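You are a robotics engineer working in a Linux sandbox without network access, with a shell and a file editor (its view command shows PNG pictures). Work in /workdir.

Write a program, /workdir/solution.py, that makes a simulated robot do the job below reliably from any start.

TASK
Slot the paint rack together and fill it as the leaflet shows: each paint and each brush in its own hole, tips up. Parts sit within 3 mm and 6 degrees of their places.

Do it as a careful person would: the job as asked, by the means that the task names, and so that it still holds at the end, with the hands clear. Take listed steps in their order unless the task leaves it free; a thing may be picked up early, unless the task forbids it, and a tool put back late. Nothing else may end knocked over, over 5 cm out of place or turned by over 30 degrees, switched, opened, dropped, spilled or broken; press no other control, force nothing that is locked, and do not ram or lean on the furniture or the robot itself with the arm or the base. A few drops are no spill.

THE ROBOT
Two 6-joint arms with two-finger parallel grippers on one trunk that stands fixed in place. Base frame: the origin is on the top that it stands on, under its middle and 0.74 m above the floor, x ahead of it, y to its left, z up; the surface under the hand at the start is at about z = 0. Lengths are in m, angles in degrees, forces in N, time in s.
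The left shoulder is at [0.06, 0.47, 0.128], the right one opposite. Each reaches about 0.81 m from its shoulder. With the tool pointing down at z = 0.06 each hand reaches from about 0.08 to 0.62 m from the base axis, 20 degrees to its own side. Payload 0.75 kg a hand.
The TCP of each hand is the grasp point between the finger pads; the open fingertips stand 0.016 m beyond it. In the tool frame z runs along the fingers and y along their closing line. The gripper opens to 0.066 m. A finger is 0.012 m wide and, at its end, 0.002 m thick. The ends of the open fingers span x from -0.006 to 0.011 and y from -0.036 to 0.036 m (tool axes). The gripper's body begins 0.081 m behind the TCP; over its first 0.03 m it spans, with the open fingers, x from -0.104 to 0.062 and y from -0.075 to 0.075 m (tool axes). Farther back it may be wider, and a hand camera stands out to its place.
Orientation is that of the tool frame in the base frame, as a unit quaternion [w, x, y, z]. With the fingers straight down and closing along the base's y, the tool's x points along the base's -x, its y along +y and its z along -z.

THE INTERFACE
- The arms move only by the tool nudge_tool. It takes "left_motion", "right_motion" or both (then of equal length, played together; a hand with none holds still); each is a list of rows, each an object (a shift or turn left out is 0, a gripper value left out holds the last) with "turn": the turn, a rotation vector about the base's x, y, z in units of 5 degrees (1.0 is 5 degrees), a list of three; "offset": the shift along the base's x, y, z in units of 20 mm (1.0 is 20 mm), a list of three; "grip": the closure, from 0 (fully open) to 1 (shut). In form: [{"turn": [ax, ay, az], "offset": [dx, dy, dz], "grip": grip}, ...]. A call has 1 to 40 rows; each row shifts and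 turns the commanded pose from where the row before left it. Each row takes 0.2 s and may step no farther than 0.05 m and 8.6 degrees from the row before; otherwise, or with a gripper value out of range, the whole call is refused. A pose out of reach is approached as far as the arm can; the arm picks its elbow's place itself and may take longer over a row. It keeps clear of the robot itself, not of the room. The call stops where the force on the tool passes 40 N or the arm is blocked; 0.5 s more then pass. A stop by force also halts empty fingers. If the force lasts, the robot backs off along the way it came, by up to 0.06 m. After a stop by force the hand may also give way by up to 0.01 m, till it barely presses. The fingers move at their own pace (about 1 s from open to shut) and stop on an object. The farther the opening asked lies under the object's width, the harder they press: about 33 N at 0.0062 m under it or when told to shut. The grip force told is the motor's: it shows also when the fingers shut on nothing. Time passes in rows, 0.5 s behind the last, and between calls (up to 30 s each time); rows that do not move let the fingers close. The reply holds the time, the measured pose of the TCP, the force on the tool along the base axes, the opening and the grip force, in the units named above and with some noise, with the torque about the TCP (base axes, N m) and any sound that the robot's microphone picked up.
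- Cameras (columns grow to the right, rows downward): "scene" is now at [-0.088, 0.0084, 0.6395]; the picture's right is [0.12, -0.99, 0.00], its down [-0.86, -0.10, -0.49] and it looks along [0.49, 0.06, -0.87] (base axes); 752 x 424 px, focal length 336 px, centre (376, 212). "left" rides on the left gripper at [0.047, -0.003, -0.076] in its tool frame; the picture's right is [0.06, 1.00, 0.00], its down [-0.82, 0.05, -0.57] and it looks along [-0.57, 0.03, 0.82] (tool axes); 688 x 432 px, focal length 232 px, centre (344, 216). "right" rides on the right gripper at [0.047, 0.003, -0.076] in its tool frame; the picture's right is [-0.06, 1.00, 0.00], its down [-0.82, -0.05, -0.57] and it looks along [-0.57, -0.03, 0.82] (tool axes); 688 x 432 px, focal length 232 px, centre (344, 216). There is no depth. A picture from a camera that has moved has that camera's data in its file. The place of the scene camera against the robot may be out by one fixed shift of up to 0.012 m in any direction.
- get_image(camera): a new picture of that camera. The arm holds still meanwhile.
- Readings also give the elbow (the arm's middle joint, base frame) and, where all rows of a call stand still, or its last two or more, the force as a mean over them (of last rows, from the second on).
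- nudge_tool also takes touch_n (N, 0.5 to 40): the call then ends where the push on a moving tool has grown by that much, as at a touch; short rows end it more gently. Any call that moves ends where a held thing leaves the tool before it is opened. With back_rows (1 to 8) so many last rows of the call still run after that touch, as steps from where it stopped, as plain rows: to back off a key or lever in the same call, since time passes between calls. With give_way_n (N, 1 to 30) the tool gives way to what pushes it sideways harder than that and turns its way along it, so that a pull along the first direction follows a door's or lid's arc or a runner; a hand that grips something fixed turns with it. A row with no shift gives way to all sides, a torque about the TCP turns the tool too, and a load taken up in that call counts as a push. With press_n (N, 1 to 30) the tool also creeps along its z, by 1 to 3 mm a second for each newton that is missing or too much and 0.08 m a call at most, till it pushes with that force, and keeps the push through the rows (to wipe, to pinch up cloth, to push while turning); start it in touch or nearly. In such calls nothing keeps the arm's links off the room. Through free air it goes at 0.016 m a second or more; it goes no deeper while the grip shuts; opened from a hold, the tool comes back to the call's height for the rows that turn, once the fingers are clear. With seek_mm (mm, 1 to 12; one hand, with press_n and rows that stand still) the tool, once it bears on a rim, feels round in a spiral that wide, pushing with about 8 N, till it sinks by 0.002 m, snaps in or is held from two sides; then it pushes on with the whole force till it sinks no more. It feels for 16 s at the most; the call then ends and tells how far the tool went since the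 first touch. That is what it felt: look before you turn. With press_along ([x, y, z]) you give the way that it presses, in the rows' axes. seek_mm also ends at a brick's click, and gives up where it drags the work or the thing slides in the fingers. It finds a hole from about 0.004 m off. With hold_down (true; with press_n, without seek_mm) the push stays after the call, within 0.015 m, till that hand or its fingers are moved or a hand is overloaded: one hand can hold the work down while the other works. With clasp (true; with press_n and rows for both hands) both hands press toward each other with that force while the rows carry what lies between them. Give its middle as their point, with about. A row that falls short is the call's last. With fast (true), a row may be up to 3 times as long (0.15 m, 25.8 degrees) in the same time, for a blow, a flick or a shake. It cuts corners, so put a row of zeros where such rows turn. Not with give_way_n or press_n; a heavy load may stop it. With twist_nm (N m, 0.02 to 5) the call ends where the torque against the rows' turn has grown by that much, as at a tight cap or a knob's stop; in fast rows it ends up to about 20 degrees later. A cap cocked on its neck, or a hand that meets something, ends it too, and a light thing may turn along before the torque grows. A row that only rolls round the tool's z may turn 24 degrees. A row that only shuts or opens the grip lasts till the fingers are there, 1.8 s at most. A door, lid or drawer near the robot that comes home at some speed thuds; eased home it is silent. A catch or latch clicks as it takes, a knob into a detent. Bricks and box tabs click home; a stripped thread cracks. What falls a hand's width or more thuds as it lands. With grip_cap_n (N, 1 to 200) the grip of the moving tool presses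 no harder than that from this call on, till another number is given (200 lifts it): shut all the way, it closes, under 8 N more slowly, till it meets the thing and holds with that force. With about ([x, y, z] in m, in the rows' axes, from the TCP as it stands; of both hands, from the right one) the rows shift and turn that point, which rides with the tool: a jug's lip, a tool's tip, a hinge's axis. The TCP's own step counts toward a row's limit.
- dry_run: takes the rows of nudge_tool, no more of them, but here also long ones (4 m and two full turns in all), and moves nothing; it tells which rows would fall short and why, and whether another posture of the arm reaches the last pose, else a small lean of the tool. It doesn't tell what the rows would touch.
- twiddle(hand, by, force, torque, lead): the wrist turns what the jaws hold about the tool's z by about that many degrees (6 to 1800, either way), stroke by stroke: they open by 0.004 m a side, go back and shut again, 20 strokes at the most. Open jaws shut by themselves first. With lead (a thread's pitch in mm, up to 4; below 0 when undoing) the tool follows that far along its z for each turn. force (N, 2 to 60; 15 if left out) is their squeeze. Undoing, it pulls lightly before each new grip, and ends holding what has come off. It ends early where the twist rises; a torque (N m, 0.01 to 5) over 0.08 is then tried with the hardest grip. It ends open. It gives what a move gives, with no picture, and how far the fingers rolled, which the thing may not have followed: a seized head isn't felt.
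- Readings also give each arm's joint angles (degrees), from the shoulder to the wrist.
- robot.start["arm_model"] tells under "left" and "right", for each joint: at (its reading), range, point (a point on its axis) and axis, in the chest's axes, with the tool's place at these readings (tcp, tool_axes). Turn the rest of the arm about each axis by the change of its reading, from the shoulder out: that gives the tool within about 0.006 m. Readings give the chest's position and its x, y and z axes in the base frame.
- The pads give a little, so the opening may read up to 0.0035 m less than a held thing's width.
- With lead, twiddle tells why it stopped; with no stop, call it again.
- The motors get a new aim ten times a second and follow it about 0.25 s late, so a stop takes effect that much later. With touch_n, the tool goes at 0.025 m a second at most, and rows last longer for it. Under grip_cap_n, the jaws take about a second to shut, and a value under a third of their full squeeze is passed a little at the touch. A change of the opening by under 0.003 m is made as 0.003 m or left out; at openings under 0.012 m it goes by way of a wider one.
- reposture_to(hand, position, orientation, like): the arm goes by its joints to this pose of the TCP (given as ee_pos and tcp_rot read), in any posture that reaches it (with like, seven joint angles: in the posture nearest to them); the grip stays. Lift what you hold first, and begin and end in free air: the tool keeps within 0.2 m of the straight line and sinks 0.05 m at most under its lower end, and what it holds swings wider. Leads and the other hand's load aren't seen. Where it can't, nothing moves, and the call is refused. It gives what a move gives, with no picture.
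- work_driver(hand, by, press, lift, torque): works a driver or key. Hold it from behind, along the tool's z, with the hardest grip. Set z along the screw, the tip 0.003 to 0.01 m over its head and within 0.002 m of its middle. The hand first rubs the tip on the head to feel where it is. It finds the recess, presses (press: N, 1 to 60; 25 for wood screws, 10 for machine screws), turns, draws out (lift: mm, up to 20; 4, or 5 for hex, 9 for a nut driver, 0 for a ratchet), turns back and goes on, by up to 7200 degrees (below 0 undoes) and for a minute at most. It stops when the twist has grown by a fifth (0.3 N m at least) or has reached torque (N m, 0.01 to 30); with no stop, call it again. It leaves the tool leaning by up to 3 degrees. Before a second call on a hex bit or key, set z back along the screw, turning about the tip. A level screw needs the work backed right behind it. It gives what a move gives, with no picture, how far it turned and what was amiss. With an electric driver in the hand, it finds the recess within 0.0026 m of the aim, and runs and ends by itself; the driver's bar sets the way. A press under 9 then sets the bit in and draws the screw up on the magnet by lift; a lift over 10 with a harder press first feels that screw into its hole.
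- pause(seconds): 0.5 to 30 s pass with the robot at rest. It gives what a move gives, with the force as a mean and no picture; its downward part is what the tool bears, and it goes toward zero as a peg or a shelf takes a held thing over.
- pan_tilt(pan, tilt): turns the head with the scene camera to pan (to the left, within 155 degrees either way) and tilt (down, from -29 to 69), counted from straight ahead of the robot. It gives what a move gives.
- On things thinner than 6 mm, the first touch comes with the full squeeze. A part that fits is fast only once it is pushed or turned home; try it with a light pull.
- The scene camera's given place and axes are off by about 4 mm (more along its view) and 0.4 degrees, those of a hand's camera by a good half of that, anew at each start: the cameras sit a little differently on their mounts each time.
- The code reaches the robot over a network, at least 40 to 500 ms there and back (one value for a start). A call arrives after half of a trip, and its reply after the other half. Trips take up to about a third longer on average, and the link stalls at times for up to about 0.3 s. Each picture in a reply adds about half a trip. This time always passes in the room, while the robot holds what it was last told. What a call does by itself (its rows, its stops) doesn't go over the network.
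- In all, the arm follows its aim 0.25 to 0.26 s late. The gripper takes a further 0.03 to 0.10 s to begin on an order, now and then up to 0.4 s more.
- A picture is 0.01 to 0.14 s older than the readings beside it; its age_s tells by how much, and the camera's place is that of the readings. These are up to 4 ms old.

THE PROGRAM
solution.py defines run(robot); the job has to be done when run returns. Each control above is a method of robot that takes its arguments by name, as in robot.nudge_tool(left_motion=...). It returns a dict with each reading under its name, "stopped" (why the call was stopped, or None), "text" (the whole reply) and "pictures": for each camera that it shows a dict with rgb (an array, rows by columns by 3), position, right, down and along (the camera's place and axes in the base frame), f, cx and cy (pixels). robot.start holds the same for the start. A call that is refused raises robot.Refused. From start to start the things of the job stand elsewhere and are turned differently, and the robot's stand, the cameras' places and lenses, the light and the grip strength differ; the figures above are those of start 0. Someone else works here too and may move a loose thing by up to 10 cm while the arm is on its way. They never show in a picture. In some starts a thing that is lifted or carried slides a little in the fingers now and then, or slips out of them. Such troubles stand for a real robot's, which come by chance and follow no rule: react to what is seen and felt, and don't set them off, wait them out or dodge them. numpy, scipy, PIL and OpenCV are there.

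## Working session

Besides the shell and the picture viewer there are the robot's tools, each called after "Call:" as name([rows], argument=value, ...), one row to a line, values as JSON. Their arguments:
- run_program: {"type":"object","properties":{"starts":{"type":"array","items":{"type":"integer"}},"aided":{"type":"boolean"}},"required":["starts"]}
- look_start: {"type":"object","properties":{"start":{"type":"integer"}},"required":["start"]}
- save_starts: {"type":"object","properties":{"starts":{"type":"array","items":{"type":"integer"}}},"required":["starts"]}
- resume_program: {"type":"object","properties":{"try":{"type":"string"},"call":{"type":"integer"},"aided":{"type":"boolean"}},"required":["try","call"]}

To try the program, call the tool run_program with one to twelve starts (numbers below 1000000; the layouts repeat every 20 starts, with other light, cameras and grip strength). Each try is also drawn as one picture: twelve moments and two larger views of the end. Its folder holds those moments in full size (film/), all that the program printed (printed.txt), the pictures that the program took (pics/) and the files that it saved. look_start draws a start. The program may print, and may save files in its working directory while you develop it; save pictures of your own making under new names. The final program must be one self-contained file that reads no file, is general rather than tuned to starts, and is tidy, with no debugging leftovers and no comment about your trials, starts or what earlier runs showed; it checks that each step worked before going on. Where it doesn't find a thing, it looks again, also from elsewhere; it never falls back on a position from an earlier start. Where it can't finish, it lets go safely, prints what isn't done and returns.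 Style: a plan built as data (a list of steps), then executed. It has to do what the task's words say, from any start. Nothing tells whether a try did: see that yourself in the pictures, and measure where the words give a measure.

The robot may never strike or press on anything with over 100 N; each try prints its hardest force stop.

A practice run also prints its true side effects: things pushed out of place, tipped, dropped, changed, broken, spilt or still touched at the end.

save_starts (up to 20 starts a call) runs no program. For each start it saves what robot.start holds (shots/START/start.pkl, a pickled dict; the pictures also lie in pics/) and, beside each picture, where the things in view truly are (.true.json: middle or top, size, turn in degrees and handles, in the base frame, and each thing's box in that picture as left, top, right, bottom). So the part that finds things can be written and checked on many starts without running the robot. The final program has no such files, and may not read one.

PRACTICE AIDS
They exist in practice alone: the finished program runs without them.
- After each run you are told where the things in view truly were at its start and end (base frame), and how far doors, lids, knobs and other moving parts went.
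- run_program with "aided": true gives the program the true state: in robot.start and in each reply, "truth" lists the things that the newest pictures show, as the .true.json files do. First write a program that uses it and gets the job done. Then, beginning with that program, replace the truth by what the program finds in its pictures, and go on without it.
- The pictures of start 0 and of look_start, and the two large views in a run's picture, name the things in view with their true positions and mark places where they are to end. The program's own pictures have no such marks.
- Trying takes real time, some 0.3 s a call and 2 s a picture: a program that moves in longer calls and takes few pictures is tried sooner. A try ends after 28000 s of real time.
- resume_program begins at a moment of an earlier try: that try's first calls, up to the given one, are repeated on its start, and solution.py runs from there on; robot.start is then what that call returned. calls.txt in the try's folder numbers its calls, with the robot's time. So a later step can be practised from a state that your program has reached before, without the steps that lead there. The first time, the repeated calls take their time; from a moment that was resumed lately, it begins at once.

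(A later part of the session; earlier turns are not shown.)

```bash
cd /workdir && cat src/70_rig.py src/75_lookout.py src/80_grasp.py src/90_work.py src/95_plan.py
```

```text
# ------------------------------------------------------------------------------------------------
# The rig: moves the arms clear of what is known to be in the room, and takes pictures
# ------------------------------------------------------------------------------------------------

TRAVEL_GAP = 18 * MM
PARKED = np.array([15, -10, 85, 0, 100, 15]) * DEG
JOINT_COST = np.array([1, 1, 0.8, 0.5, 0.5, 0.25])


def pointing(yaw, pitch=0.0, roll=0.0):
    """The tool's axes with its camera looking toward `yaw` and its fingers raised that way by `pitch`."""
    return spin(2, yaw) @ spin(1, np.negative(pitch)) @ spin(0, roll) @ FINGERS_DOWN


class Rig:
    def __init__(self, robot):
        self.robot = robot
        self.mat = Mat(robot.start["pictures"].values())
        self.arms = [Arm(side, robot.start) for side in ("left", "right")]
        self.random = np.random.default_rng(0)
        self.things = []
        self.table = block("table", (-2, -2, -1), (2, 2, 0))
        self.walls = [block("wall", (-2, 0.57, -1), (2, 2, 2)), block("wall", (0.66, -2, -1), (2, 2, 2))]
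        self.trunk = [cluster("pole", [(0, 0, -0.035, 0.068), *np.linspace((0, 0, 0, 0.03), (0, 0, 0.15, 0.03), 7),
                                       *np.linspace((0, 0, 0.05, 0.03), (-0.11, 0, 0.58, 0.03), 22)])]
        for arm in self.arms:
            plate = [(*spot, 10, 14) for spot in circle(0, 0, 31) * 6]
            turret = [(0, 0, z, 72) for z in (20, 50, 80, 110)] + [(x, 0, 25, 55) for x in (-90, -125, -160)]
            self.trunk.append(cluster("stand", np.array(plate + turret) * MM, shift(*arm.shoulder[:2])))

    def other(self, arm):
        return self.arms[arm is self.arms[0]]

    def solids(self, without=()):
        return [piece for thing in self.things if thing.pose is not None and thing not in without
                for piece in thing.pieces]

    def surroundings(self, arm, without=()):
        other = self.other(arm)
        return (self.solids((*without, arm.held)) + self.trunk + self.walls + [self.table]
                + arm_solids(other, other.joints, other.opening))

    @staticmethod
    def gaps(arm, joints, opening, solids, load=None):
        """For each of the postures, how near the arm comes to the solids and to itself;
        `load` is balls in the tool's frame."""
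        (tool, hand), wrist, *links = arm_parts(arm, joints, opening)
        hand = hand if load is None else np.vstack([hand, load])
        gaps = clearance(np.concatenate([carry_balls(*part) for part in [(tool, hand), wrist] + links], -2), solids)
        for frame, balls in links:
            outer_balls = carry_balls(inverse(frame) @ tool, hand[2 * len(FINGER):])
            gaps = np.minimum(gaps, clearance(outer_balls, [cluster("arm", balls)]) + 10 * MM)
        return np.where(arm.within_range(joints), gaps, -1)

    # ---- moving ----

    def take_readings(self, reply):
        for arm in self.arms:
            arm.take_readings(reply)
            if arm.held:
                arm.held.pose = arm.tool @ arm.in_hand

    def send(self, arm, aims, opening=None):
        """Leads the arm's aim through the given joint angles; returns why it stopped, if it did."""
        poses = arm.read_pose(np.vstack([arm.aim, aims]))
        rows = [{"offset": (step[:3] / (20 * MM)).tolist(), "turn": (step[3:] / (5 * DEG)).tolist()}
                for step in np.round(difference(poses[:-1], poses[1:]), 9)]
        if opening is not None:
            rows[0]["grip"] = float(1 - opening / FULL_OPENING)
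        arm.aim = aims[-1]
        for first in range(0, len(rows), 40):
            reply = self.robot.nudge_tool(**{arm.side + "_motion": rows[first:first + 40]})
            self.take_readings(reply)
            if reply["stopped"] or "commanded pose is now" in reply["text"]:
                arm.aim, arm.aim_known = arm.joints, False
                return reply["stopped"] or reply["text"]
        return None

    def anchor(self, arm):
        """Makes the arm's aim known again; needs free air."""
        aim = arm.joints + arm.dead_band(arm.joints).mean(0)
        place = arm.read_pose(aim)
        turn = np.roll(Rotation.from_matrix(place[:3, :3]).as_quat(), 1)
        try:
            self.take_readings(self.robot.reposture_to(
                hand=arm.side, position=place[:3, 3].tolist(), orientation=turn.tolist(),
                like=np.insert(aim / DEG, 2, 0).tolist()))
        except self.robot.Refused:
            return
        arm.aim, arm.aim_known = aim, True

    def follow(self, arm, postures, opening=None):
        stopped = self.send(arm, arm.aims_along(postures), opening)
        if stopped:
            raise Setback(f"the {arm.side} arm stopped: {stopped}")

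    def line(self, arm, tool, step=8 * MM):
        postures = arm.joints_for(straight(arm.tool, tool, step))
        if not arm.within_range(postures, slack=6 * DEG).all():
            raise Setback(f"the {arm.side} arm can't go straight there")
        self.follow(arm, postures)

    def settle(self, arm, goal, carried, tolerance, tries=8):
        """Steers a frame carried by the tool to its goal; `tolerance` is in mm and degrees."""
        tolerance = np.multiply(tolerance, UNITS)
        for _ in range(tries):
            if (np.abs(difference(arm.tool @ carried, goal)) < tolerance).all():
                return
            if self.send(arm, [arm.aim_toward(goal, carried, tolerance / 2.5)]):
                raise Setback(f"the {arm.side} arm was stopped")

    def relax(self, arm):
        self.send(arm, [arm.joints + arm.dead_band(arm.joints).mean(0)])

    def find_way(self, arm, goal, opening):
        """Postures that lead to the goal, each in a straight line of the joints from the one before."""
        solids, ends = self.surroundings(arm), np.array([arm.joints, goal])
        load = carry_balls(arm.in_hand, arm.held.shape.balls) if arm.held else None
        inside = np.clip(ends, JOINT_LOW + 1e-6, JOINT_HIGH - 1e-6)
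        end_gaps = self.gaps(arm, inside, opening, solids, load)

        def clear(postures):
            from_ends = length((postures[:, None] - inside) * JOINT_COST)
            needed = np.minimum(TRAVEL_GAP, (end_gaps - 1.5 * MM + 0.06 * from_ends).min(1))
            return self.gaps(arm, postures, opening, solids, load) > needed

        def leg_clear(first, last):
            return clear(np.linspace(first, last, int(length((last - first) * JOINT_COST) / (2 * DEG)) + 2)).all()

        if leg_clear(*inside):
            return ends
        raised = [arm.joints_for(shift(z=z) @ arm.tool_at(inside)) for z in (0.04, 0.08, 0.13, 0.19)]
        blends = np.clip(self.random.uniform(-0.4, 1.4, (160, 1)) + self.random.normal(0, 0.2, (160, 6)), 0, 1)
        scatter = self.random.normal((0, -14, 0, 0, 0, 0), (12, 12, 15, 12, 15, 20), (160, 6)) * DEG
        stops = np.vstack([*raised, PARKED, ends[0] + blends * (goal - ends[0]) + scatter])
        stops = np.vstack([inside, stops[clear(stops)]])
        costs, checked = cdist(stops * JOINT_COST, stops * JOINT_COST) + 0.1, set()
        for _ in range(150):
            before = dijkstra(costs, indices=0, return_predecessors=True)[1]
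            if before[1] < 0:
                break
            way = [1]
            while way[0]:
                way.insert(0, before[way[0]])
            for i, j in zip(way, way[1:]):
                if (i, j) not in checked and not leg_clear(stops[i], stops[j]):
                    costs[i, j] = costs[j, i] = np.inf
                    break
                checked.add((i, j))
            else:
                return np.vstack([ends[0], stops[way[1:]]])
        return None

    def travel(self, arm, goal, opening=None):
        """Takes the arm to a posture, round whatever is in the way."""
        widest = max(arm.opening, opening or 0)
        way = self.find_way(arm, goal, widest)
        if way is None and goal is not PARKED:
            self.park(self.other(arm))
            way = self.find_way(arm, goal, widest)
        if way is None:
            raise Setback(f"no clear way for the {arm.side} arm")
        postures = []
        for first, last in zip(way, way[1:]):
            tools = arm.tool_at(np.linspace(first, last, 21))
            distance, angle = apart(tools[:-1], tools[1:])
            rows = int(20 * max(distance.max() / (24 * MM), angle.max() / (4.6 * DEG))) + 3
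            postures += list(first + (1 - np.cos(np.arange(1, rows + 1) / rows * np.pi))[:, None] / 2 * (last - first))
        self.follow(arm, postures, opening)
        if not arm.aim_known:
            self.anchor(arm)

    def park(self, arm):
        if length(arm.joints - PARKED) > 5 * DEG:
            self.travel(arm, PARKED)

    def grip(self, arm, opening):
        self.send(arm, [arm.aim], opening)

    # ---- looking ----

    def look(self, arm=None):
        """A view from a hand's camera, or from the scene camera."""
        name = arm.side if arm else "scene"
        picture = self.robot.get_image(camera=name)["pictures"][name]
        if arm:
            arm.joints = arm.joints_in(picture)
        expected = arm.tool @ arm.mount if arm else reported_pose(picture)
        camera = self.mat.locate(picture, expected)
        if arm:
            if camera is not None and (len(arm.sightings) < 5 or apart(camera, expected)[0] < 4 * MM):
                arm.calibrate(arm.joints, camera)
            camera = arm.tool @ arm.mount
        robot = self.trunk + [part for each in self.arms for part in arm_solids(each, each.joints, each.opening)]
        return View(picture, expected if camera is None else camera,
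                    np.vstack([carry_balls(part.pose, part.shape.balls) for part in robot]))

    def viewpoints(self, arm, things, solids):
        """Postures from which the hand's camera would see all the things well, the best first."""
        solids = solids + [piece for thing in things for piece in thing.pieces]
        yaw, pitch, distance = np.array(list(itertools.product(
            np.arange(-180, 180, 20) * DEG, np.array([-5, 15, 35, 55]) * DEG, (0.15, 0.2, 0.28)))).T
        tools = pointing(yaw, pitch)
        sight = carry(arm.mount, distance[:, None] * unit(np.array([0, -0.45, 1])))
        tools[:, :3, 3] = things[0].middle - np.einsum("nij,nj->ni", tools[:, :3, :3], sight)
        postures = arm.joints_for(tools)
        postures = postures[arm.within_range(postures, slack=-4 * DEG)]
        postures = postures[self.gaps(arm, postures, FULL_OPENING, solids) > 25 * MM]
        screens = [solid for solid in solids if solid is not self.table and solid not in self.walls]
        merits = [sum(sharpness(thing, arm.tool_at(joints) @ arm.mount, screens) for thing in things)
                  - 0.5 * length((joints - arm.joints) * JOINT_COST) for joints in postures]
        return postures[np.argsort(merits)[::-1]]


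# ------------------------------------------------------------------------------------------------
# Keeping track of where everything is
# ------------------------------------------------------------------------------------------------

# The left hand's tour, mirrored for the right: x, y, z (m), yaw, pitch, roll (degrees).
TOUR = [(0.29, 0.16, 0.24, -45, 15, 10), (0.2, 0.16, 0.22, 10, 10, 0), (0.18, 0.17, 0.22, -130, -10, -15),
        (0.24, 0.28, 0.22, -185, 0, 0), (0.33, 0.32, 0.22, -100, -20, 10), (0.44, 0.38, 0.24, 0, 0, 0),
        (0.36, 0.34, 0.25, 50, -20, 0)]


class Lookout(Rig):
    def __init__(self, robot, parts):
        super().__init__(robot)
        self.base, self.holder = Thing("base", BASE), Thing("holder", HOLDER)
        self.leaflet, self.brush_stand = Thing("leaflet", LEAFLET, "white"), Thing("brush stand", BRUSH_STAND)
        self.things = [self.leaflet, self.base, self.holder, self.brush_stand]
        self.things += sorted(parts, key=lambda part: part.shape is not BACK_PANEL)
        self.off_the_mat, self.bare_mat = [], None

    def tour(self, arm):
        views, mirror = [], -arm.sign
        for x, y, z, *angles in TOUR:
            joints = arm.joints_for(shift(x, mirror * y, z) @ pointing(*np.multiply(angles, (mirror, 1, mirror)) * DEG))
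            if self.gaps(arm, joints, FULL_OPENING, self.surroundings(arm)) > TRAVEL_GAP:
                self.travel(arm, joints, FULL_OPENING)
                views.append(self.look(arm))
        self.park(arm)
        return views

    def overview(self):
        for arm in self.arms:
            self.park(arm)
        return [self.look(arm) for arm in (*self.arms, None)]

    def first_survey(self):
        """Calibrates the arms and finds the room's bounds and all things, from above all that stands there."""
        self.robot.pan_tilt(pan=0, tilt=60)
        self.walls += [block("unseen", (-1, -0.38, 0), (1, 0.38, 0.15)), block("unseen", (0.47, -0.26, 0), (1, 0.26, 0.27))]
        for arm in self.arms:
            self.anchor(arm)
        views = [self.look(arm) for arm in self.arms]
        self.park(self.arms[1])
        views += self.tour(self.arms[0]) + self.tour(self.arms[1]) + self.overview()
        self.find_bounds(views)
        self.identify(views)

    def find_bounds(self, views):
        self.bare_mat = colour_map(views, "mat", 0) > 0.3
        near, far = MAP_X[self.bare_mat.mean(1) > 0.15][[0, -1]]
        right, left = MAP_Y[self.bare_mat.mean(0) > 0.15][[0, -1]]
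        self.walls = [block("wall", (-2, left, -1), (2, 2, 2)), block("wall", (far, -2, -1), (2, 2, 2)),
                      block("next table", (-2, -2, -1), (2, right - 0.04, 0.3))]
        self.off_the_mat = [block("edge", (-2, -2, -1), (near, 2, 0.1)), block("edge", (-2, -2, -1), (2, right, 0.1))]

    def homes(self, thing):
        """The poses in which the thing would stand in the holder or the brush stand."""
        if thing.shape in (SIDE_PANEL, BACK_PANEL) and self.holder.pose is not None:
            turn = 90 * DEG * (thing.shape is SIDE_PANEL)
            return [self.holder.pose @ on_table(0, y * MM, turn, 5 * MM) for y in (-42, 0, 42)]
        if thing.shape is BRUSH and self.brush_stand.pose is not None:
            return [self.brush_stand.pose @ shift(y=y * MM) for y in (-26, 26)]
        return []

    def identify(self, views):
        """Searches the views for all things whose place is not known."""
        missing = self.missing()
        for thing in missing:
            others = self.solids() + self.trunk + self.walls + self.off_the_mat
            thing.pose = search(thing, self.homes(thing), views, others)
        for shape in {thing.shape for thing in missing} & {BOTTLE, BRUSH}:
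            sort_by_colour([thing for thing in missing if thing.shape is shape], views, self.solids())

    def missing(self):
        return [thing for thing in self.things if thing.pose is None]

    def review(self, views):
        """Forgets the place of each thing that the views show to be gone, and returns those things."""
        held, gone = [arm.held for arm in self.arms], []
        for thing in self.things:
            if thing.pose is not None and thing not in held:
                found = refine(thing, views, self.solids([thing]))
                if found.edges > 40 and found.match < least_match(thing) - 0.1:
                    gone.append(thing)
                elif found.match > 0.7 and apart(thing.pose, found.pose)[0] > 4 * MM:
                    thing.pose = found.pose
        for thing in gone:
            thing.pose = None
        return gone

    def take_stock(self, *needed):
        """Looks over the table, and looks again from all round for what is not where it was."""
        views = self.overview()
        if self.review(views) or any(thing.pose is None for thing in needed):
            for arm in self.arms:
                views += [] if arm.held else self.tour(arm)
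            self.review(views)
            self.identify(views)
        for thing in needed:
            if thing.pose is None:
                raise Setback(f"the {thing.name} is nowhere to be seen")

    def measure(self, thing, views):
        """Measures a resting thing from close by."""
        found = refine(thing, views, self.solids([thing]))
        if found.match > least_match(thing) - 0.1:
            thing.pose = found.pose
        elif found.edges > 25:
            thing.pose = None
            raise Setback(f"the {thing.name} is not where it was")

    def go_and_see(self, arm, things, solids):
        for joints in self.viewpoints(arm, things, solids)[:3]:
            if self.find_way(arm, joints, FULL_OPENING) is not None:
                return self.travel(arm, joints, FULL_OPENING)
        raise Setback("there is no place to see it from")


# ------------------------------------------------------------------------------------------------
# Grasps
# ------------------------------------------------------------------------------------------------

APPROACH = 55 * MM
LIFT = 55 * MM
OPEN_TO_TAKE = 14 * MM
OPEN_TO_LEAVE = 8 * MM


@dataclass(eq=False)
class Grasp:
    tool: np.ndarray  # the tool's pose in the thing's frame
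    width: float
    cost: float = 0.0


def grasps_of(shape, width, spots, yaws, leans):
    """Grasps with the fingertips at the spots (mm); the first spot and the least lean are the best."""
    found = []
    for spot, yaw, lean in itertools.product(spots, yaws, sorted({*leans, *np.negative(leans)})):
        tool = pose(np.multiply(spot, MM)) @ pointing(yaw * DEG, lean * DEG) @ pose(-FINGERTIPS)
        if clearance(carry_balls(tool, PALM), [Thing("", shape, pose=np.eye(4))]) > 4 * MM:
            found.append(Grasp(tool, width * MM, abs(lean) / 30 + length(np.subtract(spot, spots[0])) / 20))
    return found


ALL_ROUND = range(0, 360, 15)
GRASPS = {
    RISER: grasps_of(RISER, 40, [(0, 0, 16)], (0, 180), (0, 15, 30, 45)),
    SIDE_PANEL: grasps_of(SIDE_PANEL, 6, [(0, 6, 50)], (90, 270), (0, 10, 20, 30, 40, 50, 60)),
    BACK_PANEL: grasps_of(BACK_PANEL, 6, [(0, 0, 72)], (0, 180), (0, 10, 20, 30, 40)),
    UPPER_PLATE: grasps_of(UPPER_PLATE, 16, [(0, 0, 3)], (90, 270), (0, 8, 16, 24)),
    LOWER_PLATE: grasps_of(LOWER_PLATE, 16, [(0, 0, 3)], (90, 270), (0, 8, 16, 24)),
    BOTTLE: grasps_of(BOTTLE, 16.5, [(0, 0, 59)], ALL_ROUND, (0, 15, 30, 45, 60)),
    BRUSH: grasps_of(BRUSH, 10.8, [(0, 0, 88)], ALL_ROUND, (0, 15, 30, 45, 60)),
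}


def awkwardness(joints):
    """Grows as the arm is stretched or folded, or its wrist straightened or rolled."""
    elbow, roll, bend = np.moveaxis(joints[..., 2:5], -1, 0) / DEG
    return (np.maximum(55 - elbow, 0) / 15 + np.maximum(elbow - 135, 0) / 20
            + np.maximum(35 - bend, 0) / 10 + np.abs(roll) / 90)


def reaching(tool, rise):
    """The tool's poses as it comes to a grasp and as it goes up from there."""
    parts = np.linspace(0, 1, 4)[:, None] * Z
    return np.concatenate([tool[..., None, :, :] @ pose(-APPROACH * parts),
                           pose(rise * parts[1:]) @ tool[..., None, :, :]], -3)


# ------------------------------------------------------------------------------------------------
# The work: taking a thing, bringing it to the rack and sliding it in
# ------------------------------------------------------------------------------------------------

@dataclass
class Step:
    name: str
    shape: Shape
    colour: str
    place: tuple  # where its foot belongs in the rack (mm)
    entries: tuple  # the heights over that place (mm) at which it enters a slot or hole

    @property
    def rise(self):
        return max(self.entries[0] + 20, 52) * MM

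    @property
    def seats(self):
        """The poses in the rack in which the thing is right."""
        turns = {SIDE_PANEL: [0], BOTTLE: ALL_ROUND, BRUSH: ALL_ROUND}.get(self.shape, [0, 180])
        return pose(np.multiply(self.place, MM)) @ spin(2, np.multiply(turns, DEG))


@dataclass
class Route:
    cost: float
    arm: Arm
    grasp: Grasp
    end: np.ndarray


class Worker(Lookout):
    # ---- choosing a grasp ----

    def crowding(self, arm, tool, rise, opening, thing):
        """What it costs that the hand comes near other things at this grasp."""
        solids = self.solids([thing]) + self.trunk + [self.table.at(shift(z=-6 * MM))]
        postures = arm.joints_for(reaching(tool, rise))
        gap = min(self.gaps(arm, postures, opening, solids).min(),
                  self.gaps(arm, postures, opening, self.walls).min() - 5 * MM)
        return np.inf if gap < 1 * MM else max(0, 1 - gap / (12 * MM)) ** 2 * 2

    def route(self, thing, start, ends, rise, arms=None, grasps=None):
        """The best arm and grasp to take the thing from `start` (None if it is held) to one of the ends."""
        grasps, options, known = grasps or GRASPS[thing.shape], [], {}
        tools = np.array([grasp.tool for grasp in grasps])

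        def reach(arm, frame, height):
            postures = arm.joints_for(reaching(frame @ tools, height))
            return np.where(arm.within_range(postures).all(-1), awkwardness(postures).mean(-1), np.inf)

        def crowding(arm, tool, height, opening):
            key = (arm.side, *np.round(tool[:3].ravel(), 3))
            if key not in known:
                known[key] = self.crowding(arm, tool, height, opening, thing)
            return known[key]

        for arm in arms or self.arms:
            taking = np.array([grasp.cost for grasp in grasps]) + (0 if start is None else reach(arm, start, LIFT) / 2)
            for end in ends:
                costs = taking + reach(arm, end, rise)
                options += [Route(cost, arm, grasp, end) for cost, grasp in zip(costs, grasps) if cost < np.inf]
        best, least = None, np.inf
        for option in sorted(options, key=lambda option: option.cost):
            if option.cost >= least:
                break
            arm, grasp = option.arm, option.grasp
            if start is not None:
                option.cost += crowding(arm, start @ grasp.tool, LIFT, grasp.width + OPEN_TO_TAKE)
            if option.cost < least:
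                option.cost += crowding(arm, option.end @ grasp.tool, rise, grasp.width + OPEN_TO_LEAVE)
            if option.cost < least:
                best, least = option, option.cost
        return best

    # ---- taking and leaving ----

    def take(self, thing, route):
        arm, grasp, tips = route.arm, route.grasp, pose(FINGERTIPS)
        self.park(self.other(arm))
        self.travel(arm, arm.joints_for(thing.pose @ grasp.tool @ shift(z=-APPROACH)), grasp.width + OPEN_TO_TAKE)
        views = [self.look(arm), self.look()]
        self.measure(thing, views[:1])
        tool = thing.pose @ grasp.tool
        for short in (14 * MM, 0):
            self.line(arm, tool @ shift(z=-short), 4 * MM)
            self.settle(arm, tool @ shift(z=-short) @ tips, tips, (0.8, 0.8, 3 if short else 1, 1.5, 1.5, 1))
        self.relax(arm)
        self.grip(arm, 0)
        if abs(arm.opening - grasp.width) > 3.5 * MM:
            self.leave(arm, grasp.width + OPEN_TO_TAKE)
            raise Setback("the fingers did not close on it")
        arm.held, arm.in_hand, arm.held_width = thing, inverse(arm.tool) @ thing.pose, arm.opening
        self.line(arm, shift(z=LIFT) @ arm.tool, 4 * MM)

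    def leave(self, arm, opening):
        self.relax(arm)
        arm.held = None
        self.grip(arm, opening)
        self.line(arm, arm.tool @ shift(z=-APPROACH), 4 * MM)

    def measure_held(self, arm):
        """Measures the rack and the thing in the fingers with the cameras of both hands."""
        views, thing = [self.look(each) for each in self.arms], arm.held
        self.measure(self.base, views)
        for scale in (1, 4):
            found = fit(thing, views, self.solids([thing]), arm.tool @ pose(FINGERTIPS),
                        np.multiply((2, 1, 2, 2, 3, 1.5), scale))
            if found.match > 0.45:
                thing.pose = found.pose
                arm.in_hand = inverse(arm.tool) @ thing.pose
                return
        raise Setback("it can't be made out in the fingers")

    # ---- sliding in ----

    def watch(self, arm, seat):
        """Brings the other hand's camera to where it sees the thing and the rack, out of the arm's way."""
        helper, thing, tool = self.other(arm), arm.held, seat @ inverse(arm.in_hand)
        solids = self.surroundings(helper, [thing, self.base])
        for joints in arm.joints_for(reaching(tool, 0)[[0, 3]]):
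            solids += arm_solids(arm, joints, arm.opening)
        self.go_and_see(helper, [thing, self.base], solids)

    def lower(self, arm, seat, entries):
        """Steers the held thing down through its slots or holes; tells whether it came home."""
        thing = arm.held
        half_length = bounds(thing.shape)[1][:2].max()
        tolerance = np.array([0.5, 0.5, 1.5, 0.9, 0.9, min(0.5 * MM / half_length / DEG, 2)])

        def height():
            return (thing.pose[2, 3] - seat[2, 3]) / MM

        for entry in (*entries, 0):
            if height() > entry + 9:
                self.line(arm, shift(z=(entry + 6) * MM) @ seat @ inverse(arm.in_hand), 3 * MM)
            if entry:
                self.settle(arm, shift(z=(entry + 4) * MM) @ seat, arm.in_hand, tolerance * (1, 1, 2, 1, 1, 1))
            stalls = 0
            while height() > (entry - 5 if entry else 1.5 if stalls > 1 else -0.5):
                before = height()
                self.settle(arm, shift(z=(before - 2.5) * MM) @ seat, arm.in_hand, tolerance, tries=1)
                stalls += height() > before - 0.4
                if stalls > 9:
                    return False
        return True

    def slide_in(self, arm, step, end):
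        thing, place = arm.held, inverse(self.base.pose) @ end

        def over_seat(height):
            return shift(z=height) @ self.base.pose @ place @ inverse(arm.in_hand)

        self.travel(arm, arm.joints_for(over_seat(step.rise)))
        self.watch(arm, end)
        self.measure_held(arm)
        self.line(arm, over_seat(step.rise))
        for _ in range(4):
            self.line(arm, over_seat((step.entries[0] + 10) * MM), 4 * MM)
            self.measure_held(arm)
            if self.lower(arm, self.base.pose @ place, step.entries):
                self.leave(arm, arm.opening + OPEN_TO_LEAVE)
                thing.pose = self.base.pose @ place
                return
        self.line(arm, over_seat(step.rise), 4 * MM)
        raise Setback("it would not slide in")

    def check_seated(self, thing):
        views, place = [self.look(arm) for arm in self.arms], inverse(self.base.pose) @ thing.pose
        self.measure(self.base, views)
        seat = self.base.pose @ place
        found = fit(thing.at(seat), views, self.solids([thing]), seat, (1.5, 1.5, 2, 1.5, 1.5, 1))
        thing.pose = found.pose
        distance, angle = apart(seat, found.pose)
        if found.match < 0.35 or distance > 2.8 * MM or angle > 5 * DEG:
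            raise Setback("it does not sit in its place")
        self.things.remove(thing)
        self.base.riders += (thing.at(place),)

    def carry_out(self, step, thing):
        self.take_stock(self.base, thing)
        route = self.route(thing, thing.pose, self.base.pose @ step.seats, step.rise)
        if route is None:
            raise Setback("no arm can bring it to its place")
        self.take(thing, route)
        self.slide_in(route.arm, step, route.end)
        self.check_seated(thing)


# ------------------------------------------------------------------------------------------------
# The leaflet, step by step
# ------------------------------------------------------------------------------------------------

PLAN = [
    Step("riser", RISER, "wood", (0, 18, 12), (10,)),
    Step("first side panel", SIDE_PANEL, "wood", (86, 0, 3), (9,)),
    Step("second side panel", SIDE_PANEL, "wood", (-86, 0, 3), (9,)),
    Step("back panel", BACK_PANEL, "wood", (0, 47, 12), (62, 32)),
    Step("lower plate", LOWER_PLATE, "wood", (0, -31, 42), (10,)),
    Step("upper plate", UPPER_PLATE, "wood", (0, 18, 74), (10,)),
    Step("black paint", BOTTLE, "black", (-60, 18, 42), (38,)),
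    Step("grey paint", BOTTLE, "grey", (-20, 18, 42), (38,)),
    Step("white paint", BOTTLE, "white", (20, 18, 42), (38,)),
    Step("yellow paint", BOTTLE, "yellow", (60, 18, 42), (38,)),
    Step("brown paint", BOTTLE, "brown", (-20, -31, 12), (36,)),
    Step("green paint", BOTTLE, "green", (20, -31, 12), (36,)),
    Step("orange brush", BRUSH, "orange", (-60, -31, 3), (45, 9)),
    Step("teal brush", BRUSH, "teal", (60, -31, 3), (45, 9)),
]
```

```bash
cd /workdir && cat dev/x_full.py dev/vt.py dev/findtest.py dev/rect.py build.py sub.py last.sh survey.py
```

```text
import pickle,time,traceback
np.set_printoptions(suppress=True,linewidth=200,legacy='1.25',precision=2)
def show(T): return np.round(np.r_[T[:3,3]*1000,Rotation.from_matrix(T[:3,:3]).as_euler('xyz')/DEG],1)
class Spy:
    def __init__(s,r): s.r=r; s.start=r.start; s.Refused=r.Refused; s.truth={}; s.note(r.start); s.last=None; s.n=0
    def note(s,rep):
        for t in rep.get('truth') or []: s.truth[(t['name'],tuple(t['centre']) if 'side' in t['name'] else 0)]=t
    def __getattr__(s,k):
        def f(**kw):
            s.n+=1; rep=getattr(s.r,k)(**kw); s.note(rep); s.last=rep
            x=[l for l in rep['text'].split('\n') if not l.startswith(('left_','right_','chest','head','time','left joints','right joints'))]
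            if x and k!='get_image': print('  !!',s.n,x)
            return rep
        return f
LOG=[]
_fit=fit
def fit(t,views,others,pivot,spread):
    f=_fit(t,views,others,pivot,spread)
    if len(views)<4: print('  fit' if len(views)<3 else '   . fit',t.name,[v.id for v in views],difference(t.pose,f.pose)/UNITS,round(f.match,2),int(f.edges))
    return f
class Lab(Worker):
    def look(s,a=None):
        v=Worker.look(s,a); v.rgb=s.robot.last['pictures'][a.side if a else 'scene']['rgb']; v.things=[(t.name,t.pose) for t in s.solids()]; v.id=len(LOG); v.cam=a.side if a else 'scene'; LOG.append({k:x for k,x in v.__dict__.items() if k not in('colours','layers')}); return v
    def lower(s,a,seat,e):
        n=s.robot.n; s.seat=seat; r=Worker.lower(s,a,seat,e); s.seat=None; print('  lower',r,n,s.robot.n-n,show(inverse(seat)@a.held.pose),'tips',carry(inverse(a.in_hand),FINGERTIPS)/MM,a.opening); return r
    seat=None
    def send(s,a,*k,**kw):
        r=Worker.send(s,a,*k,**kw)
        if s.seat is not None: print('   .',s.robot.n,show(inverse(s.seat)@a.held.pose))
        return r
    def identify(s,V):
        M=s.missing(); pickle.dump(([LOG[v.id] for v in V],list(s.robot.truth.values())),open(f'survey{s.robot.n}.pkl','wb')); Worker.identify(s,V)
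        for t in M: print('FOUND',t.name,None if t.pose is None else (show(t.pose),round(refine(t,V,s.solids([t])).match,2)))
def run(robot):
    parts=[Thing(p.name,p.shape,p.colour) for p in PLAN]; s=Lab(Spy(robot),parts)
    try:
        s.first_survey()
        for p,t in zip(PLAN,parts):
            print('STEP',p.name,s.robot.n); t0=time.process_time()
            try: s.carry_out(p,t)
            except Setback as e:
                print('SETBACK',e)
                if 'sit in' in str(e): s.things.remove(t); s.base.riders+=(t.at(p.seats[0]),)
                elif 'no arm' not in str(e): break
            print('  cpu',round(time.process_time()-t0,1))
        else:
            for a in s.arms: s.park(a)
    except Exception: print(traceback.format_exc())
    pickle.dump(LOG,open('log.pkl','wb')); print('\n'*3000)
from dev.rect import *
import time
def mkview(l):
    balls=np.vstack([carry_balls(l['tool'][h],hand_balls(l['open'][h])) for h in l['tool']])
    v=View(l['pic'],cam(l),balls); v.rgb=l['pic']['rgb']; return v
def draw(v,things,others=[],sc=2,crop=True,mask=True):
    im=cv2.resize(v.rgb[:,:,::-1],None,fx=sc,fy=sc,interpolation=cv2.INTER_CUBIC); A=[]
    if mask:
        m=cv2.resize(np.isfinite(v.robot_distance).astype(np.uint8),None,fx=sc*COARSE,fy=sc*COARSE,interpolation=0)
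        cv2.drawContours(im,cv2.findContours(m,cv2.RETR_LIST,1)[0],-1,(255,0,255),1)
    for t in things:
        p,a,k=edges_of(t,v.eye); ok=v.shows(p)&~hidden(p,v.eye,things+others)
        for q,kk in zip((v.pixels(p[ok])+.5)*sc-.5,k[ok]):
            A.append(q); u,w=np.round(q).astype(int); im[w,u]=[(0,255,255),(0,0,255),(0,255,0)][kk]
            if sc>=2: cv2.circle(im,(u,w),1,[(0,255,255),(0,0,255),(0,255,0)][kk],-1)
    if crop and A:
        lo=np.maximum(np.min(A,0)-25,0).astype(int); hi=(np.max(A,0)+25).astype(int); im=im[lo[1]:hi[1],lo[0]:hi[0]]
    return im
def show(T): return np.round(np.r_[T[:3,3]*1000,Rotation.from_matrix(T[:3,:3]).as_euler('xyz')/DEG],2)
def residuals(thing,views):
    # mean outward miss (mm) per straight edge of the light faces
    out={}
    for v,t in zip(views,thing):
        p,a,k=edges_of(t,v.eye); ok=v.shows(p)&~hidden(p,v.eye,[t])&(k>0); p,a,k=p[ok],a[ok],k[ok]
        n=(a@v.camera[:3,:3])[:,:2]; sc=v.focus/((p-v.eye)@v.camera[:3,2])/length(n)
        s,pl=steps_across(v,v.pixels(p),unit(n),k,5); j=(s/(1+.02*pl**2)).argmax(1); m=pl[np.arange(len(p)),j]; g=s.max(1)>.3
        loc=carry(inverse(t.pose),p); R=t.shape.rims; ii=cdist(loc,R[:,0]).argmin(1); o=np.cross(R[ii,1],R[ii,2])
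        m=m/sc/((o@t.pose[:3,:3].T)*a).sum(1)
        for q,oo,mm in zip(loc[g],o[g],m[g]):
            ax=np.abs(oo).argmax()
            if abs(oo[ax])>.9999: out.setdefault(('xyz'[ax],round(q[ax]*1000,1)),[]).append((q[ax]+mm*oo[ax])*1000)
            else: out.setdefault(('round',round(q[0]*50)*20 if abs(abs(q[0])-.06)<.005 else 0),[]).append(mm*1000)
    print('; '.join(f"{k[0]}{k[1]}:{np.median(x):.2f}({len(x)})" for k,x in sorted(out.items())))
def load(d):
    v=View.__new__(View); v.__dict__.update(d); v.colours=cv2.GaussianBlur(v.rgb.astype(np.float32),(0,0),.6); v.layers={}
    if v.robot_distance.shape[0]<60: v.robot_distance=v.robot_distance.repeat(2,0).repeat(2,1)
    return v
import sys; sys.path.insert(0,'/workdir')
from dev.vt import *
import glob,types
def lookout():
    r=types.SimpleNamespace(start=pickle.load(open('/workdir/shots/7/start.pkl','rb')))
    return Worker(r,[Thing(p.name,p.shape,p.colour) for p in PLAN])
if __name__=='__main__':
  for a in sys.argv[1:]:
    L,T=pickle.load(open(sorted(glob.glob(f'/workdir/runs/{a}*/survey*.pkl'),key=len)[0],'rb')); V=[load(l) for l in L]; s=lookout(); t0=time.time(); s.find_bounds(V); s.identify(V); out=[]
    for t in s.things:
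        k='side' if 'side' in t.name else 'stand' if 'stand' in t.name else t.name.split()[0]; c=[x['centre'] for x in T if k in x['name']]
        if t.pose is None: out.append(f'{k} NONE'); continue
        e=min([length(carry(t.pose,np.mean(bounds(t.shape),0))-x) for x in c],default=-.001)*1000
        out.append(f"{k} {refine(t,V,s.solids([t])).match:.2f}"+(f' ERR{e:.0f}' if e>8 else ''))
    print(a,round(time.time()-t0),'; '.join(out))
  tile([draw(V[i],s.solids(),sc=2,crop=False,mask=False)[:500,300:1200] for i in (-1,)],1)
import sys,pickle; sys.path.insert(0,'/workdir/dev')
from core import *
np.set_printoptions(suppress=True,linewidth=200,legacy='1.25')
def cam(l): return l['fix'] if l['fix'] is not None and (l['cam']=='scene' or apart(l['fix'],l['model'])[0]<.002) else l['model']
def proj(l,W):
    c=carry(inverse(cam(l)),W.reshape(-1,3)); P=l['pic']; uv=c[:,:2]/np.maximum(c[:,2:],1e-3)*P['f']+(P['cx']-.5,P['cy']-.5)
    return uv.reshape(W.shape[:-1]+(2,))
def rect(l,F,xr,yr,sc=6,tick=10,gamma=1):
    xs=np.arange(xr[0],xr[1],1/sc); ys=np.arange(yr[1],yr[0],-1/sc); A,B=np.meshgrid(xs,ys)
    W=carry(F,np.stack([A,B,0*A],-1).reshape(-1,3)*MM).reshape(A.shape+(3,)); uv=proj(l,W).astype('f')
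    im=cv2.remap(l['pic']['rgb'],uv[...,0],uv[...,1],cv2.INTER_CUBIC)[:,:,::-1].copy()
    im=(255*(im/255)**gamma).astype(np.uint8)
    if tick:
        for x in range(-300,300,tick):
            u=int(round((x-xr[0])*sc)); cv2.putText(im,str(x),(u-8,10),0,.35,(0,255,255),1)
            for y in range(-300,300,tick):
                v=int(round((yr[1]-y)*sc)); cv2.circle(im,(u,v),1,(0,0,255),-1)
                if x==0: cv2.putText(im,str(y),(0,v+4),0,.35,(0,255,255),1)
    return im
def tile(ims,n,f='/workdir/v/a.jpg'):
    h=max(i.shape[0] for i in ims); w=max(i.shape[1] for i in ims)
    ims=[np.pad(i,((0,h-i.shape[0]),(0,w-i.shape[1]),(0,0))) for i in ims]; ims+=[ims[0]*0]*(-len(ims)%n)
    cv2.imwrite(f,np.vstack([np.hstack(ims[i:i+n]) for i in range(0,len(ims),n)]),[1,92])
import glob,sys
s=''.join(open(f).read() for f in sorted(glob.glob('/workdir/src/*.py')))
open('/workdir/dev/core.py','w').write(s)
for x in sys.argv[1:]: s+='\n\n'+open(f'/workdir/dev/{x}.py').read()
open('/workdir/solution.py','w').write(s.rstrip('\n')+'\n')
print(len(s.splitlines()),'lines')
import glob
def sub(f,*pairs):
    f=(glob.glob('/workdir/src/'+f+'*')+glob.glob('/workdir/dev/'+f+'*'))[0]; s=open(f).read()
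    for a,b in pairs:
        if isinstance(a,tuple):
            i=s.index(a[0]); j=s.index(a[1],i+1) if a[1] else len(s); s=s[:i]+b+s[j:]
        else:
            assert a in s,(f,a); s=s.replace(a,b)
    open(f,'w').write(s)
#!/bin/bash
grep -v '^$' $(ls -d /workdir/runs/${1}* | tail -1)/printed.txt
import json,pickle,numpy as np,cv2
for s in range(20):
    T={}
    for c in ['scene','left','right']:
        for t in json.load(open(f'shots/{s}/pics/000_{c}.true.json'))['things']:
            T[(t['name'],tuple(t['centre']))]=t
    print('---',s)
    print('; '.join(f"{t['name'].replace(' paint dropper','').replace('slotted ','').replace('stepped ','').replace('notched ','').replace(' hole plate','').replace(' panel','')} {t['centre'][0]*1000:.0f},{t['centre'][1]*1000:.0f}"+(f",{t['centre'][2]*1000:.0f} y{t['yaw']:.0f}"+(f" t{t['tilt']}" if t['tilt'] else '') if 'dropper' not in t['name'] else (f" t{t['tilt']}" if t['tilt'] else '')) for t in T.values()))
```

View /workdir/start0/pics/000_scene.png

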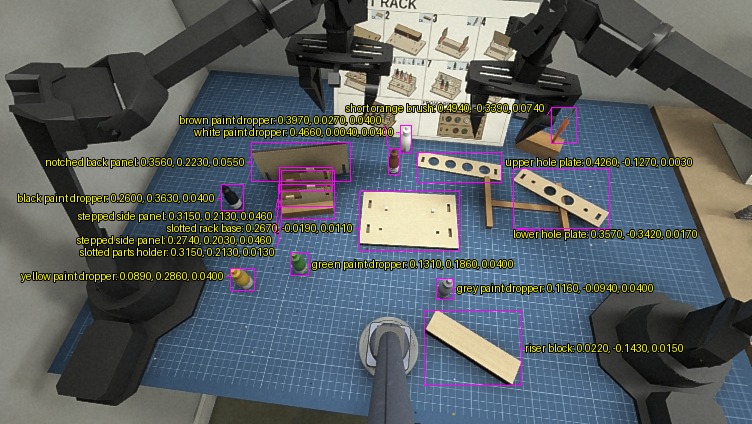

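```bash
cd /workdir && python3 build.py x_full && python3 survey.py
```

```text
1577 lines
--- 0
rack base 267,-19,11 y-87; riser block 22,-143,15 y64; side 315,213,46 y-166; side 274,203,46 y-166; back 356,223,55 y-76; upper 426,-127,3 y84; lower 357,-342,17 y53 t9; black 260,363; grey 116,-94; white 466,4; yellow 89,286; brown 397,27; green 131,186; short orange brush 494,-339,74 y-113; short teal brush 514,-291,74 y-113; parts holder 315,213,13 y-76
--- 1
rack base 166,26,11 y-73; riser block 207,-278,15 y174; side 421,308,46 y155; side 383,326,46 y155; back 459,290,55 y-115; upper 367,-255,15 y80 t4; lower 620,-361,3 y-108; black 328,29; grey 293,409; white 301,242; yellow 274,189; brown 384,40; green 439,92; short orange brush 498,-306,74 y-103; short teal brush 510,-255,74 y-103; parts holder 421,308,13 y-115
--- 2
rack base 207,18,11 y-64; riser block 41,-182,15 y19; side 340,275,46 y-178; side 298,274,46 y-178; back 382,277,55 y-88; upper 368,-227,10 y89 t19; lower 210,-286,12 y-69 t25; black 339,136; grey -1,185; white 349,31; yellow 226,411; brown 174,270; green 382,-40; short orange brush 437,-296,74 y-109; short teal brush 454,-247,74 y-109; brush stand block 445,-272,20 y-19
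--- 3
rack base 264,-24,11 y-93; riser block 142,-259,15 y22; side 388,265,46 y165; side 348,276,46 y165; back 429,255,55 y-105; upper 388,-276,17 y-102; lower 284,-317,12 y79 t24; black 378,13; grey 431,29; white 97,350; yellow 353,123; brown 20,77; green 434,-125; short orange brush 499,-339,74 y-98; short teal brush 506,-287,74 y-98; parts holder 388,265,13 y-105
--- 4
rack base 296,-25,11 y-90; riser block 165,-223,15 y21; side 382,216,46 y169; side 340,224,46 y169; back 423,208,55 y-101; upper 405,-89,3 y-93; lower 282,-387,14 y-15 t6; black 448,40; grey 263,361; white 398,55; yellow 64,327; brown 202,132; green 232,283; short orange brush 498,-318,74 y-93; short teal brush 500,-266,74 y-93; parts holder 382,216,13 y-101
--- 5
rack base 379,49,11 y87; riser block 230,-311,15 y107; side 448,270,46 y-179; side 406,269,46 y-179; back 490,270,55 y-89; upper 388,-273,15 y93 t4; lower 312,-269,14 y-91 t7; black 217,401; grey 250,-112; white 184,248; yellow 323,332; brown 399,374; green 294,199; short orange brush 515,-276,74 y-83; short teal brush 509,-224,74 y-83; ribbed parts rest 381,-220,7 y-90
--- 6
rack base 377,30,11 y-87; riser block 129,-106,15 y-109; side 433,237,46 y-176; side 391,234,46 y-176; back 475,240,55 y-86; upper 429,-212,17 y-58; lower 327,-247,12 y122 t5; black 317,197; grey 412,385; white 175,210; yellow 241,197; brown 159,289; green 192,59; short orange brush 615,-269,74 y-64; short teal brush 593,-222,74 y-64; parts holder 433,237,13 y-86
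--- 7
rack base 354,-9,11 y-86; riser block 210,-264,15 y-94; side 350,212,46 y-180; side 308,212,46 y-180; back 392,212,55 y-90; upper 385,-259,17 y-94; lower 58,-208,3 y76; black 238,122; grey 289,319; white 223,-52; yellow 235,354; brown 225,-124; green 230,183; short orange brush 516,-354,74 y-99; short teal brush 524,-303,74 y-99; parts holder 350,212,13 y-90
--- 8
rack base 276,-22,11 y-11; riser block 73,-304,15 y40; side 321,270,46 y-180; side 279,270,46 y-180; back 363,270,55 y-90; upper 303,-249,17 y-101; lower 207,-226,17 y81; black 84,218; grey 101,141; white 452,275; yellow 155,303; brown 190,379 t90; green 156,230; short orange brush 424,-287,74 y-72; short teal brush 408,-238,74 y-72; brush stand block 416,-263,20 y18
--- 9
rack base 331,26,11 y105; riser block -14,-120,15 y-33; side 329,267,46 y-179; side 287,266,46 y-179; back 371,268,55 y-89; upper 208,-251,17 y-93; lower 130,-247,17 y-93; black 79,179; grey 146,215; white 240,367; yellow 201,72; brown 18,237; green 432,329; short orange brush 389,-331,74 y-104; short teal brush 401,-280,74 y-104; leaflet 543,26,133 y-91
--- 10
rack base 295,-23,11 y-86; riser block 36,-196,15 y54; side 385,229,46 y173; side 343,234,46 y173; back 426,225,55 y-97; upper 433,-127,3 y-74; lower 272,-280,17 y-116; black 119,102; grey 161,-155; white 355,135; yellow 240,190; brown 56,324; green 93,153; short orange brush 448,-387,74 y-100; short teal brush 457,-336,74 y-100; parts holder 385,229,13 y-97
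--- 11
rack base 259,54,11 y83; riser block 218,-293,15 y93; side 347,268,46 y-175; side 305,264,46 y-175; back 389,272,55 y-85; upper 370,-249,17 y-87; lower 292,-253,17 y-87; black 448,84; grey 542,315; white 388,118; yellow 188,217; brown 210,409; green 373,-34; short orange brush 509,-259,74 y-102; short teal brush 520,-209,74 y-102; parts holder 347,268,13 y-85
--- 12
rack base 296,-25,11 y-90; riser block 201,-250,15 y-88; side 404,225,46 y170; side 362,232,46 y170; back 445,218,55 y-100; upper 312,-322,17 y-74; lower 87,-257,3 y-80; black 385,124; grey 233,131; white 414,-32; yellow 244,275; brown 118,278; green 319,369; short orange brush 480,-384,74 y-79; short teal brush 470,-333,74 y-79; parts holder 404,225,13 y-100
--- 13
rack base 313,27,11 y-86; riser block 143,-148,15 y-66; side 416,268,46 y-173; side 374,263,46 y-173; back 458,273,55 y-83; upper 457,42,3 y109; lower 316,-266,11 y45 t18; black 314,224; grey 549,299; white 46,165; yellow 284,392; brown 295,173; green 423,415; short orange brush 538,-261,74 y-104; short teal brush 551,-210,74 y-104; ribbed parts rest 381,-220,7 y-90
--- 14
rack base 325,-5,11 y-88; riser block 144,-110,15 y-37; side 386,307,46 y154; side 348,325,46 y154; back 424,288,55 y-116; upper 363,-295,16 y-94 t8; lower 281,-236,17 y95; black 229,221; grey 57,335; white 200,144; yellow 161,51; brown 169,242; green 462,-82; short orange brush 454,-330,74 y-101; short teal brush 464,-279,74 y-101; parts holder 386,307,13 y-116
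--- 15
rack base 227,-10,11 y136; riser block 211,-342,15 y85; side 397,221,46 y-166; side 356,211,46 y-166; back 438,231,55 y-76; upper 356,-471,3 y-11; lower 309,-242,17 y-97; black 79,207; grey 454,-8; white 385,18; yellow 225,162; brown 330,328; green 196,275; short orange brush 472,-341,74 y-87; short teal brush 469,-290,74 y-87; ribbed parts rest 348,-247,7 y-97
--- 16
rack base 347,-39,11 y31; riser block 215,-273,15 y-82; side 395,199,46 y-174; side 354,195,46 y-174; back 437,203,55 y-84; upper 359,-332,13 y82 t6; lower 65,-179,3 y-91; black 67,137; grey 163,50; white 252,339; yellow 212,187; brown 92,40; green 131,267; short orange brush 447,-395,74 y-86; short teal brush 443,-343,74 y-86; leaflet 587,-13,133 y-91
--- 17
rack base 346,25,11 y-90; riser block 169,-240,15 y-125; side 361,263,46 y-179; side 319,262,46 y-179; back 403,264,55 y-89; upper 487,-32,3 y-92; lower 361,-262,17 y-87; black 175,222; grey 73,247; white 184,69; yellow 264,400; brown 232,73; green 486,357; short orange brush 573,-301,74 y-59; short teal brush 546,-255,74 y-59; parts holder 361,263,13 y-89
--- 18
rack base 363,-4,11 y-94; riser block 53,-209,15 y69; side 389,256,46 y-155; side 351,239,46 y-155; back 427,274,55 y-65; upper 265,-342,17 y-108; lower 232,-243,17 y-113; black 266,209; grey 200,242; white 190,-2; yellow 45,134; brown 237,32; green 163,336; short orange brush 442,-369,74 y-90; short teal brush 442,-317,74 y-90; parts holder 389,256,13 y-65
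--- 19
rack base 327,-25,11 y-67; riser block 55,-183,15 y-34; side 371,220,46 y-180; side 329,220,46 y-180; back 413,220,55 y-90; upper 309,-287,17 y-75; lower 233,-307,17 y-75; black 160,340; grey 182,64; white 341,322; yellow 213,146; brown 143,267; green 360,377; short orange brush 521,-350,74 y-84; short teal brush 515,-298,74 y-84; leaflet 577,-16,133 y-95
```

Call:
run_program(starts=[7], aided=true)

```text
start 7: the program ran to its end; ended at 561 s after 292 calls; force stops 0; side effects: pr black is still touched; picture: runs/017_start7/film.png
truly, at the start (base frame, m): slotted rack base middle [0.354, -0.009, 0.011], turned -86.0 degrees; riser block middle [0.21, -0.264, 0.015], turned -94.0 degrees; stepped side panel middle [0.35, 0.212, 0.046], turned -180.0 degrees; stepped side panel middle [0.308, 0.212, 0.046], turned -180.0 degrees; notched back panel middle [0.392, 0.212, 0.055], turned -90.0 degrees; upper hole plate middle [0.385, -0.259, 0.017], turned -94.0 degrees; lower hole plate middle [0.058, -0.208, 0.003], turned 76.0 degrees; black paint dropper middle [0.238, 0.122, 0.04], turned 150.0 degrees; grey paint dropper middle [0.289, 0.319, 0.04], turned 62.0 degrees; white paint dropper middle [0.223, -0.052, 0.04], turned -33.0 degrees; yellow paint dropper middle [0.235, 0.354, 0.04], turned -8.0 degrees; brown paint dropper middle [0.225, -0.124, 0.04], turned 128.0 degrees; green paint dropper middle [0.23, 0.183, 0.04], turned -15.0 degrees; short orange brush middle [0.516, -0.354, 0.074], turned -99.0 degrees; short teal brush middle [0.524, -0.303, 0.074], turned -99.0 degrees; slotted parts holder middle [0.35, 0.212, 0.013], turned -90.0 degrees
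truly, at the end (base frame, m): slotted rack base middle [0.354, -0.009, 0.011], turned -86.0 degrees; riser block middle [0.372, -0.007, 0.027], turned 95.0 degrees; stepped side panel middle [0.348, 0.077, 0.043], turned -86.0 degrees; stepped side panel middle [0.308, 0.212, 0.046], turned -180.0 degrees; notched back panel middle [0.4, -0.006, 0.062], turned 94.0 degrees; upper hole plate middle [0.373, -0.007, 0.061], turned 95.0 degrees; lower hole plate middle [0.324, -0.01, 0.031], turned 95.0 degrees; black paint dropper middle [0.37, 0.053, 0.139], turned 124.0 degrees; grey paint dropper middle [0.289, 0.319, 0.04], turned 62.0 degrees; yellow paint dropper middle [0.235, 0.354, 0.04], turned -8.0 degrees; brown paint dropper middle [0.225, -0.124, 0.04], turned 128.0 degrees; green paint dropper middle [0.23, 0.183, 0.04], turned -15.0 degrees; short orange brush middle [0.516, -0.354, 0.074], turned -99.0 degrees; short teal brush middle [0.524, -0.303, 0.074], turned -99.0 degrees; leaflet middle [0.574, 0.009, 0.133], turned -93.0 degrees; slotted parts holder middle [0.35, 0.212, 0.013], turned -90.0 degrees
```

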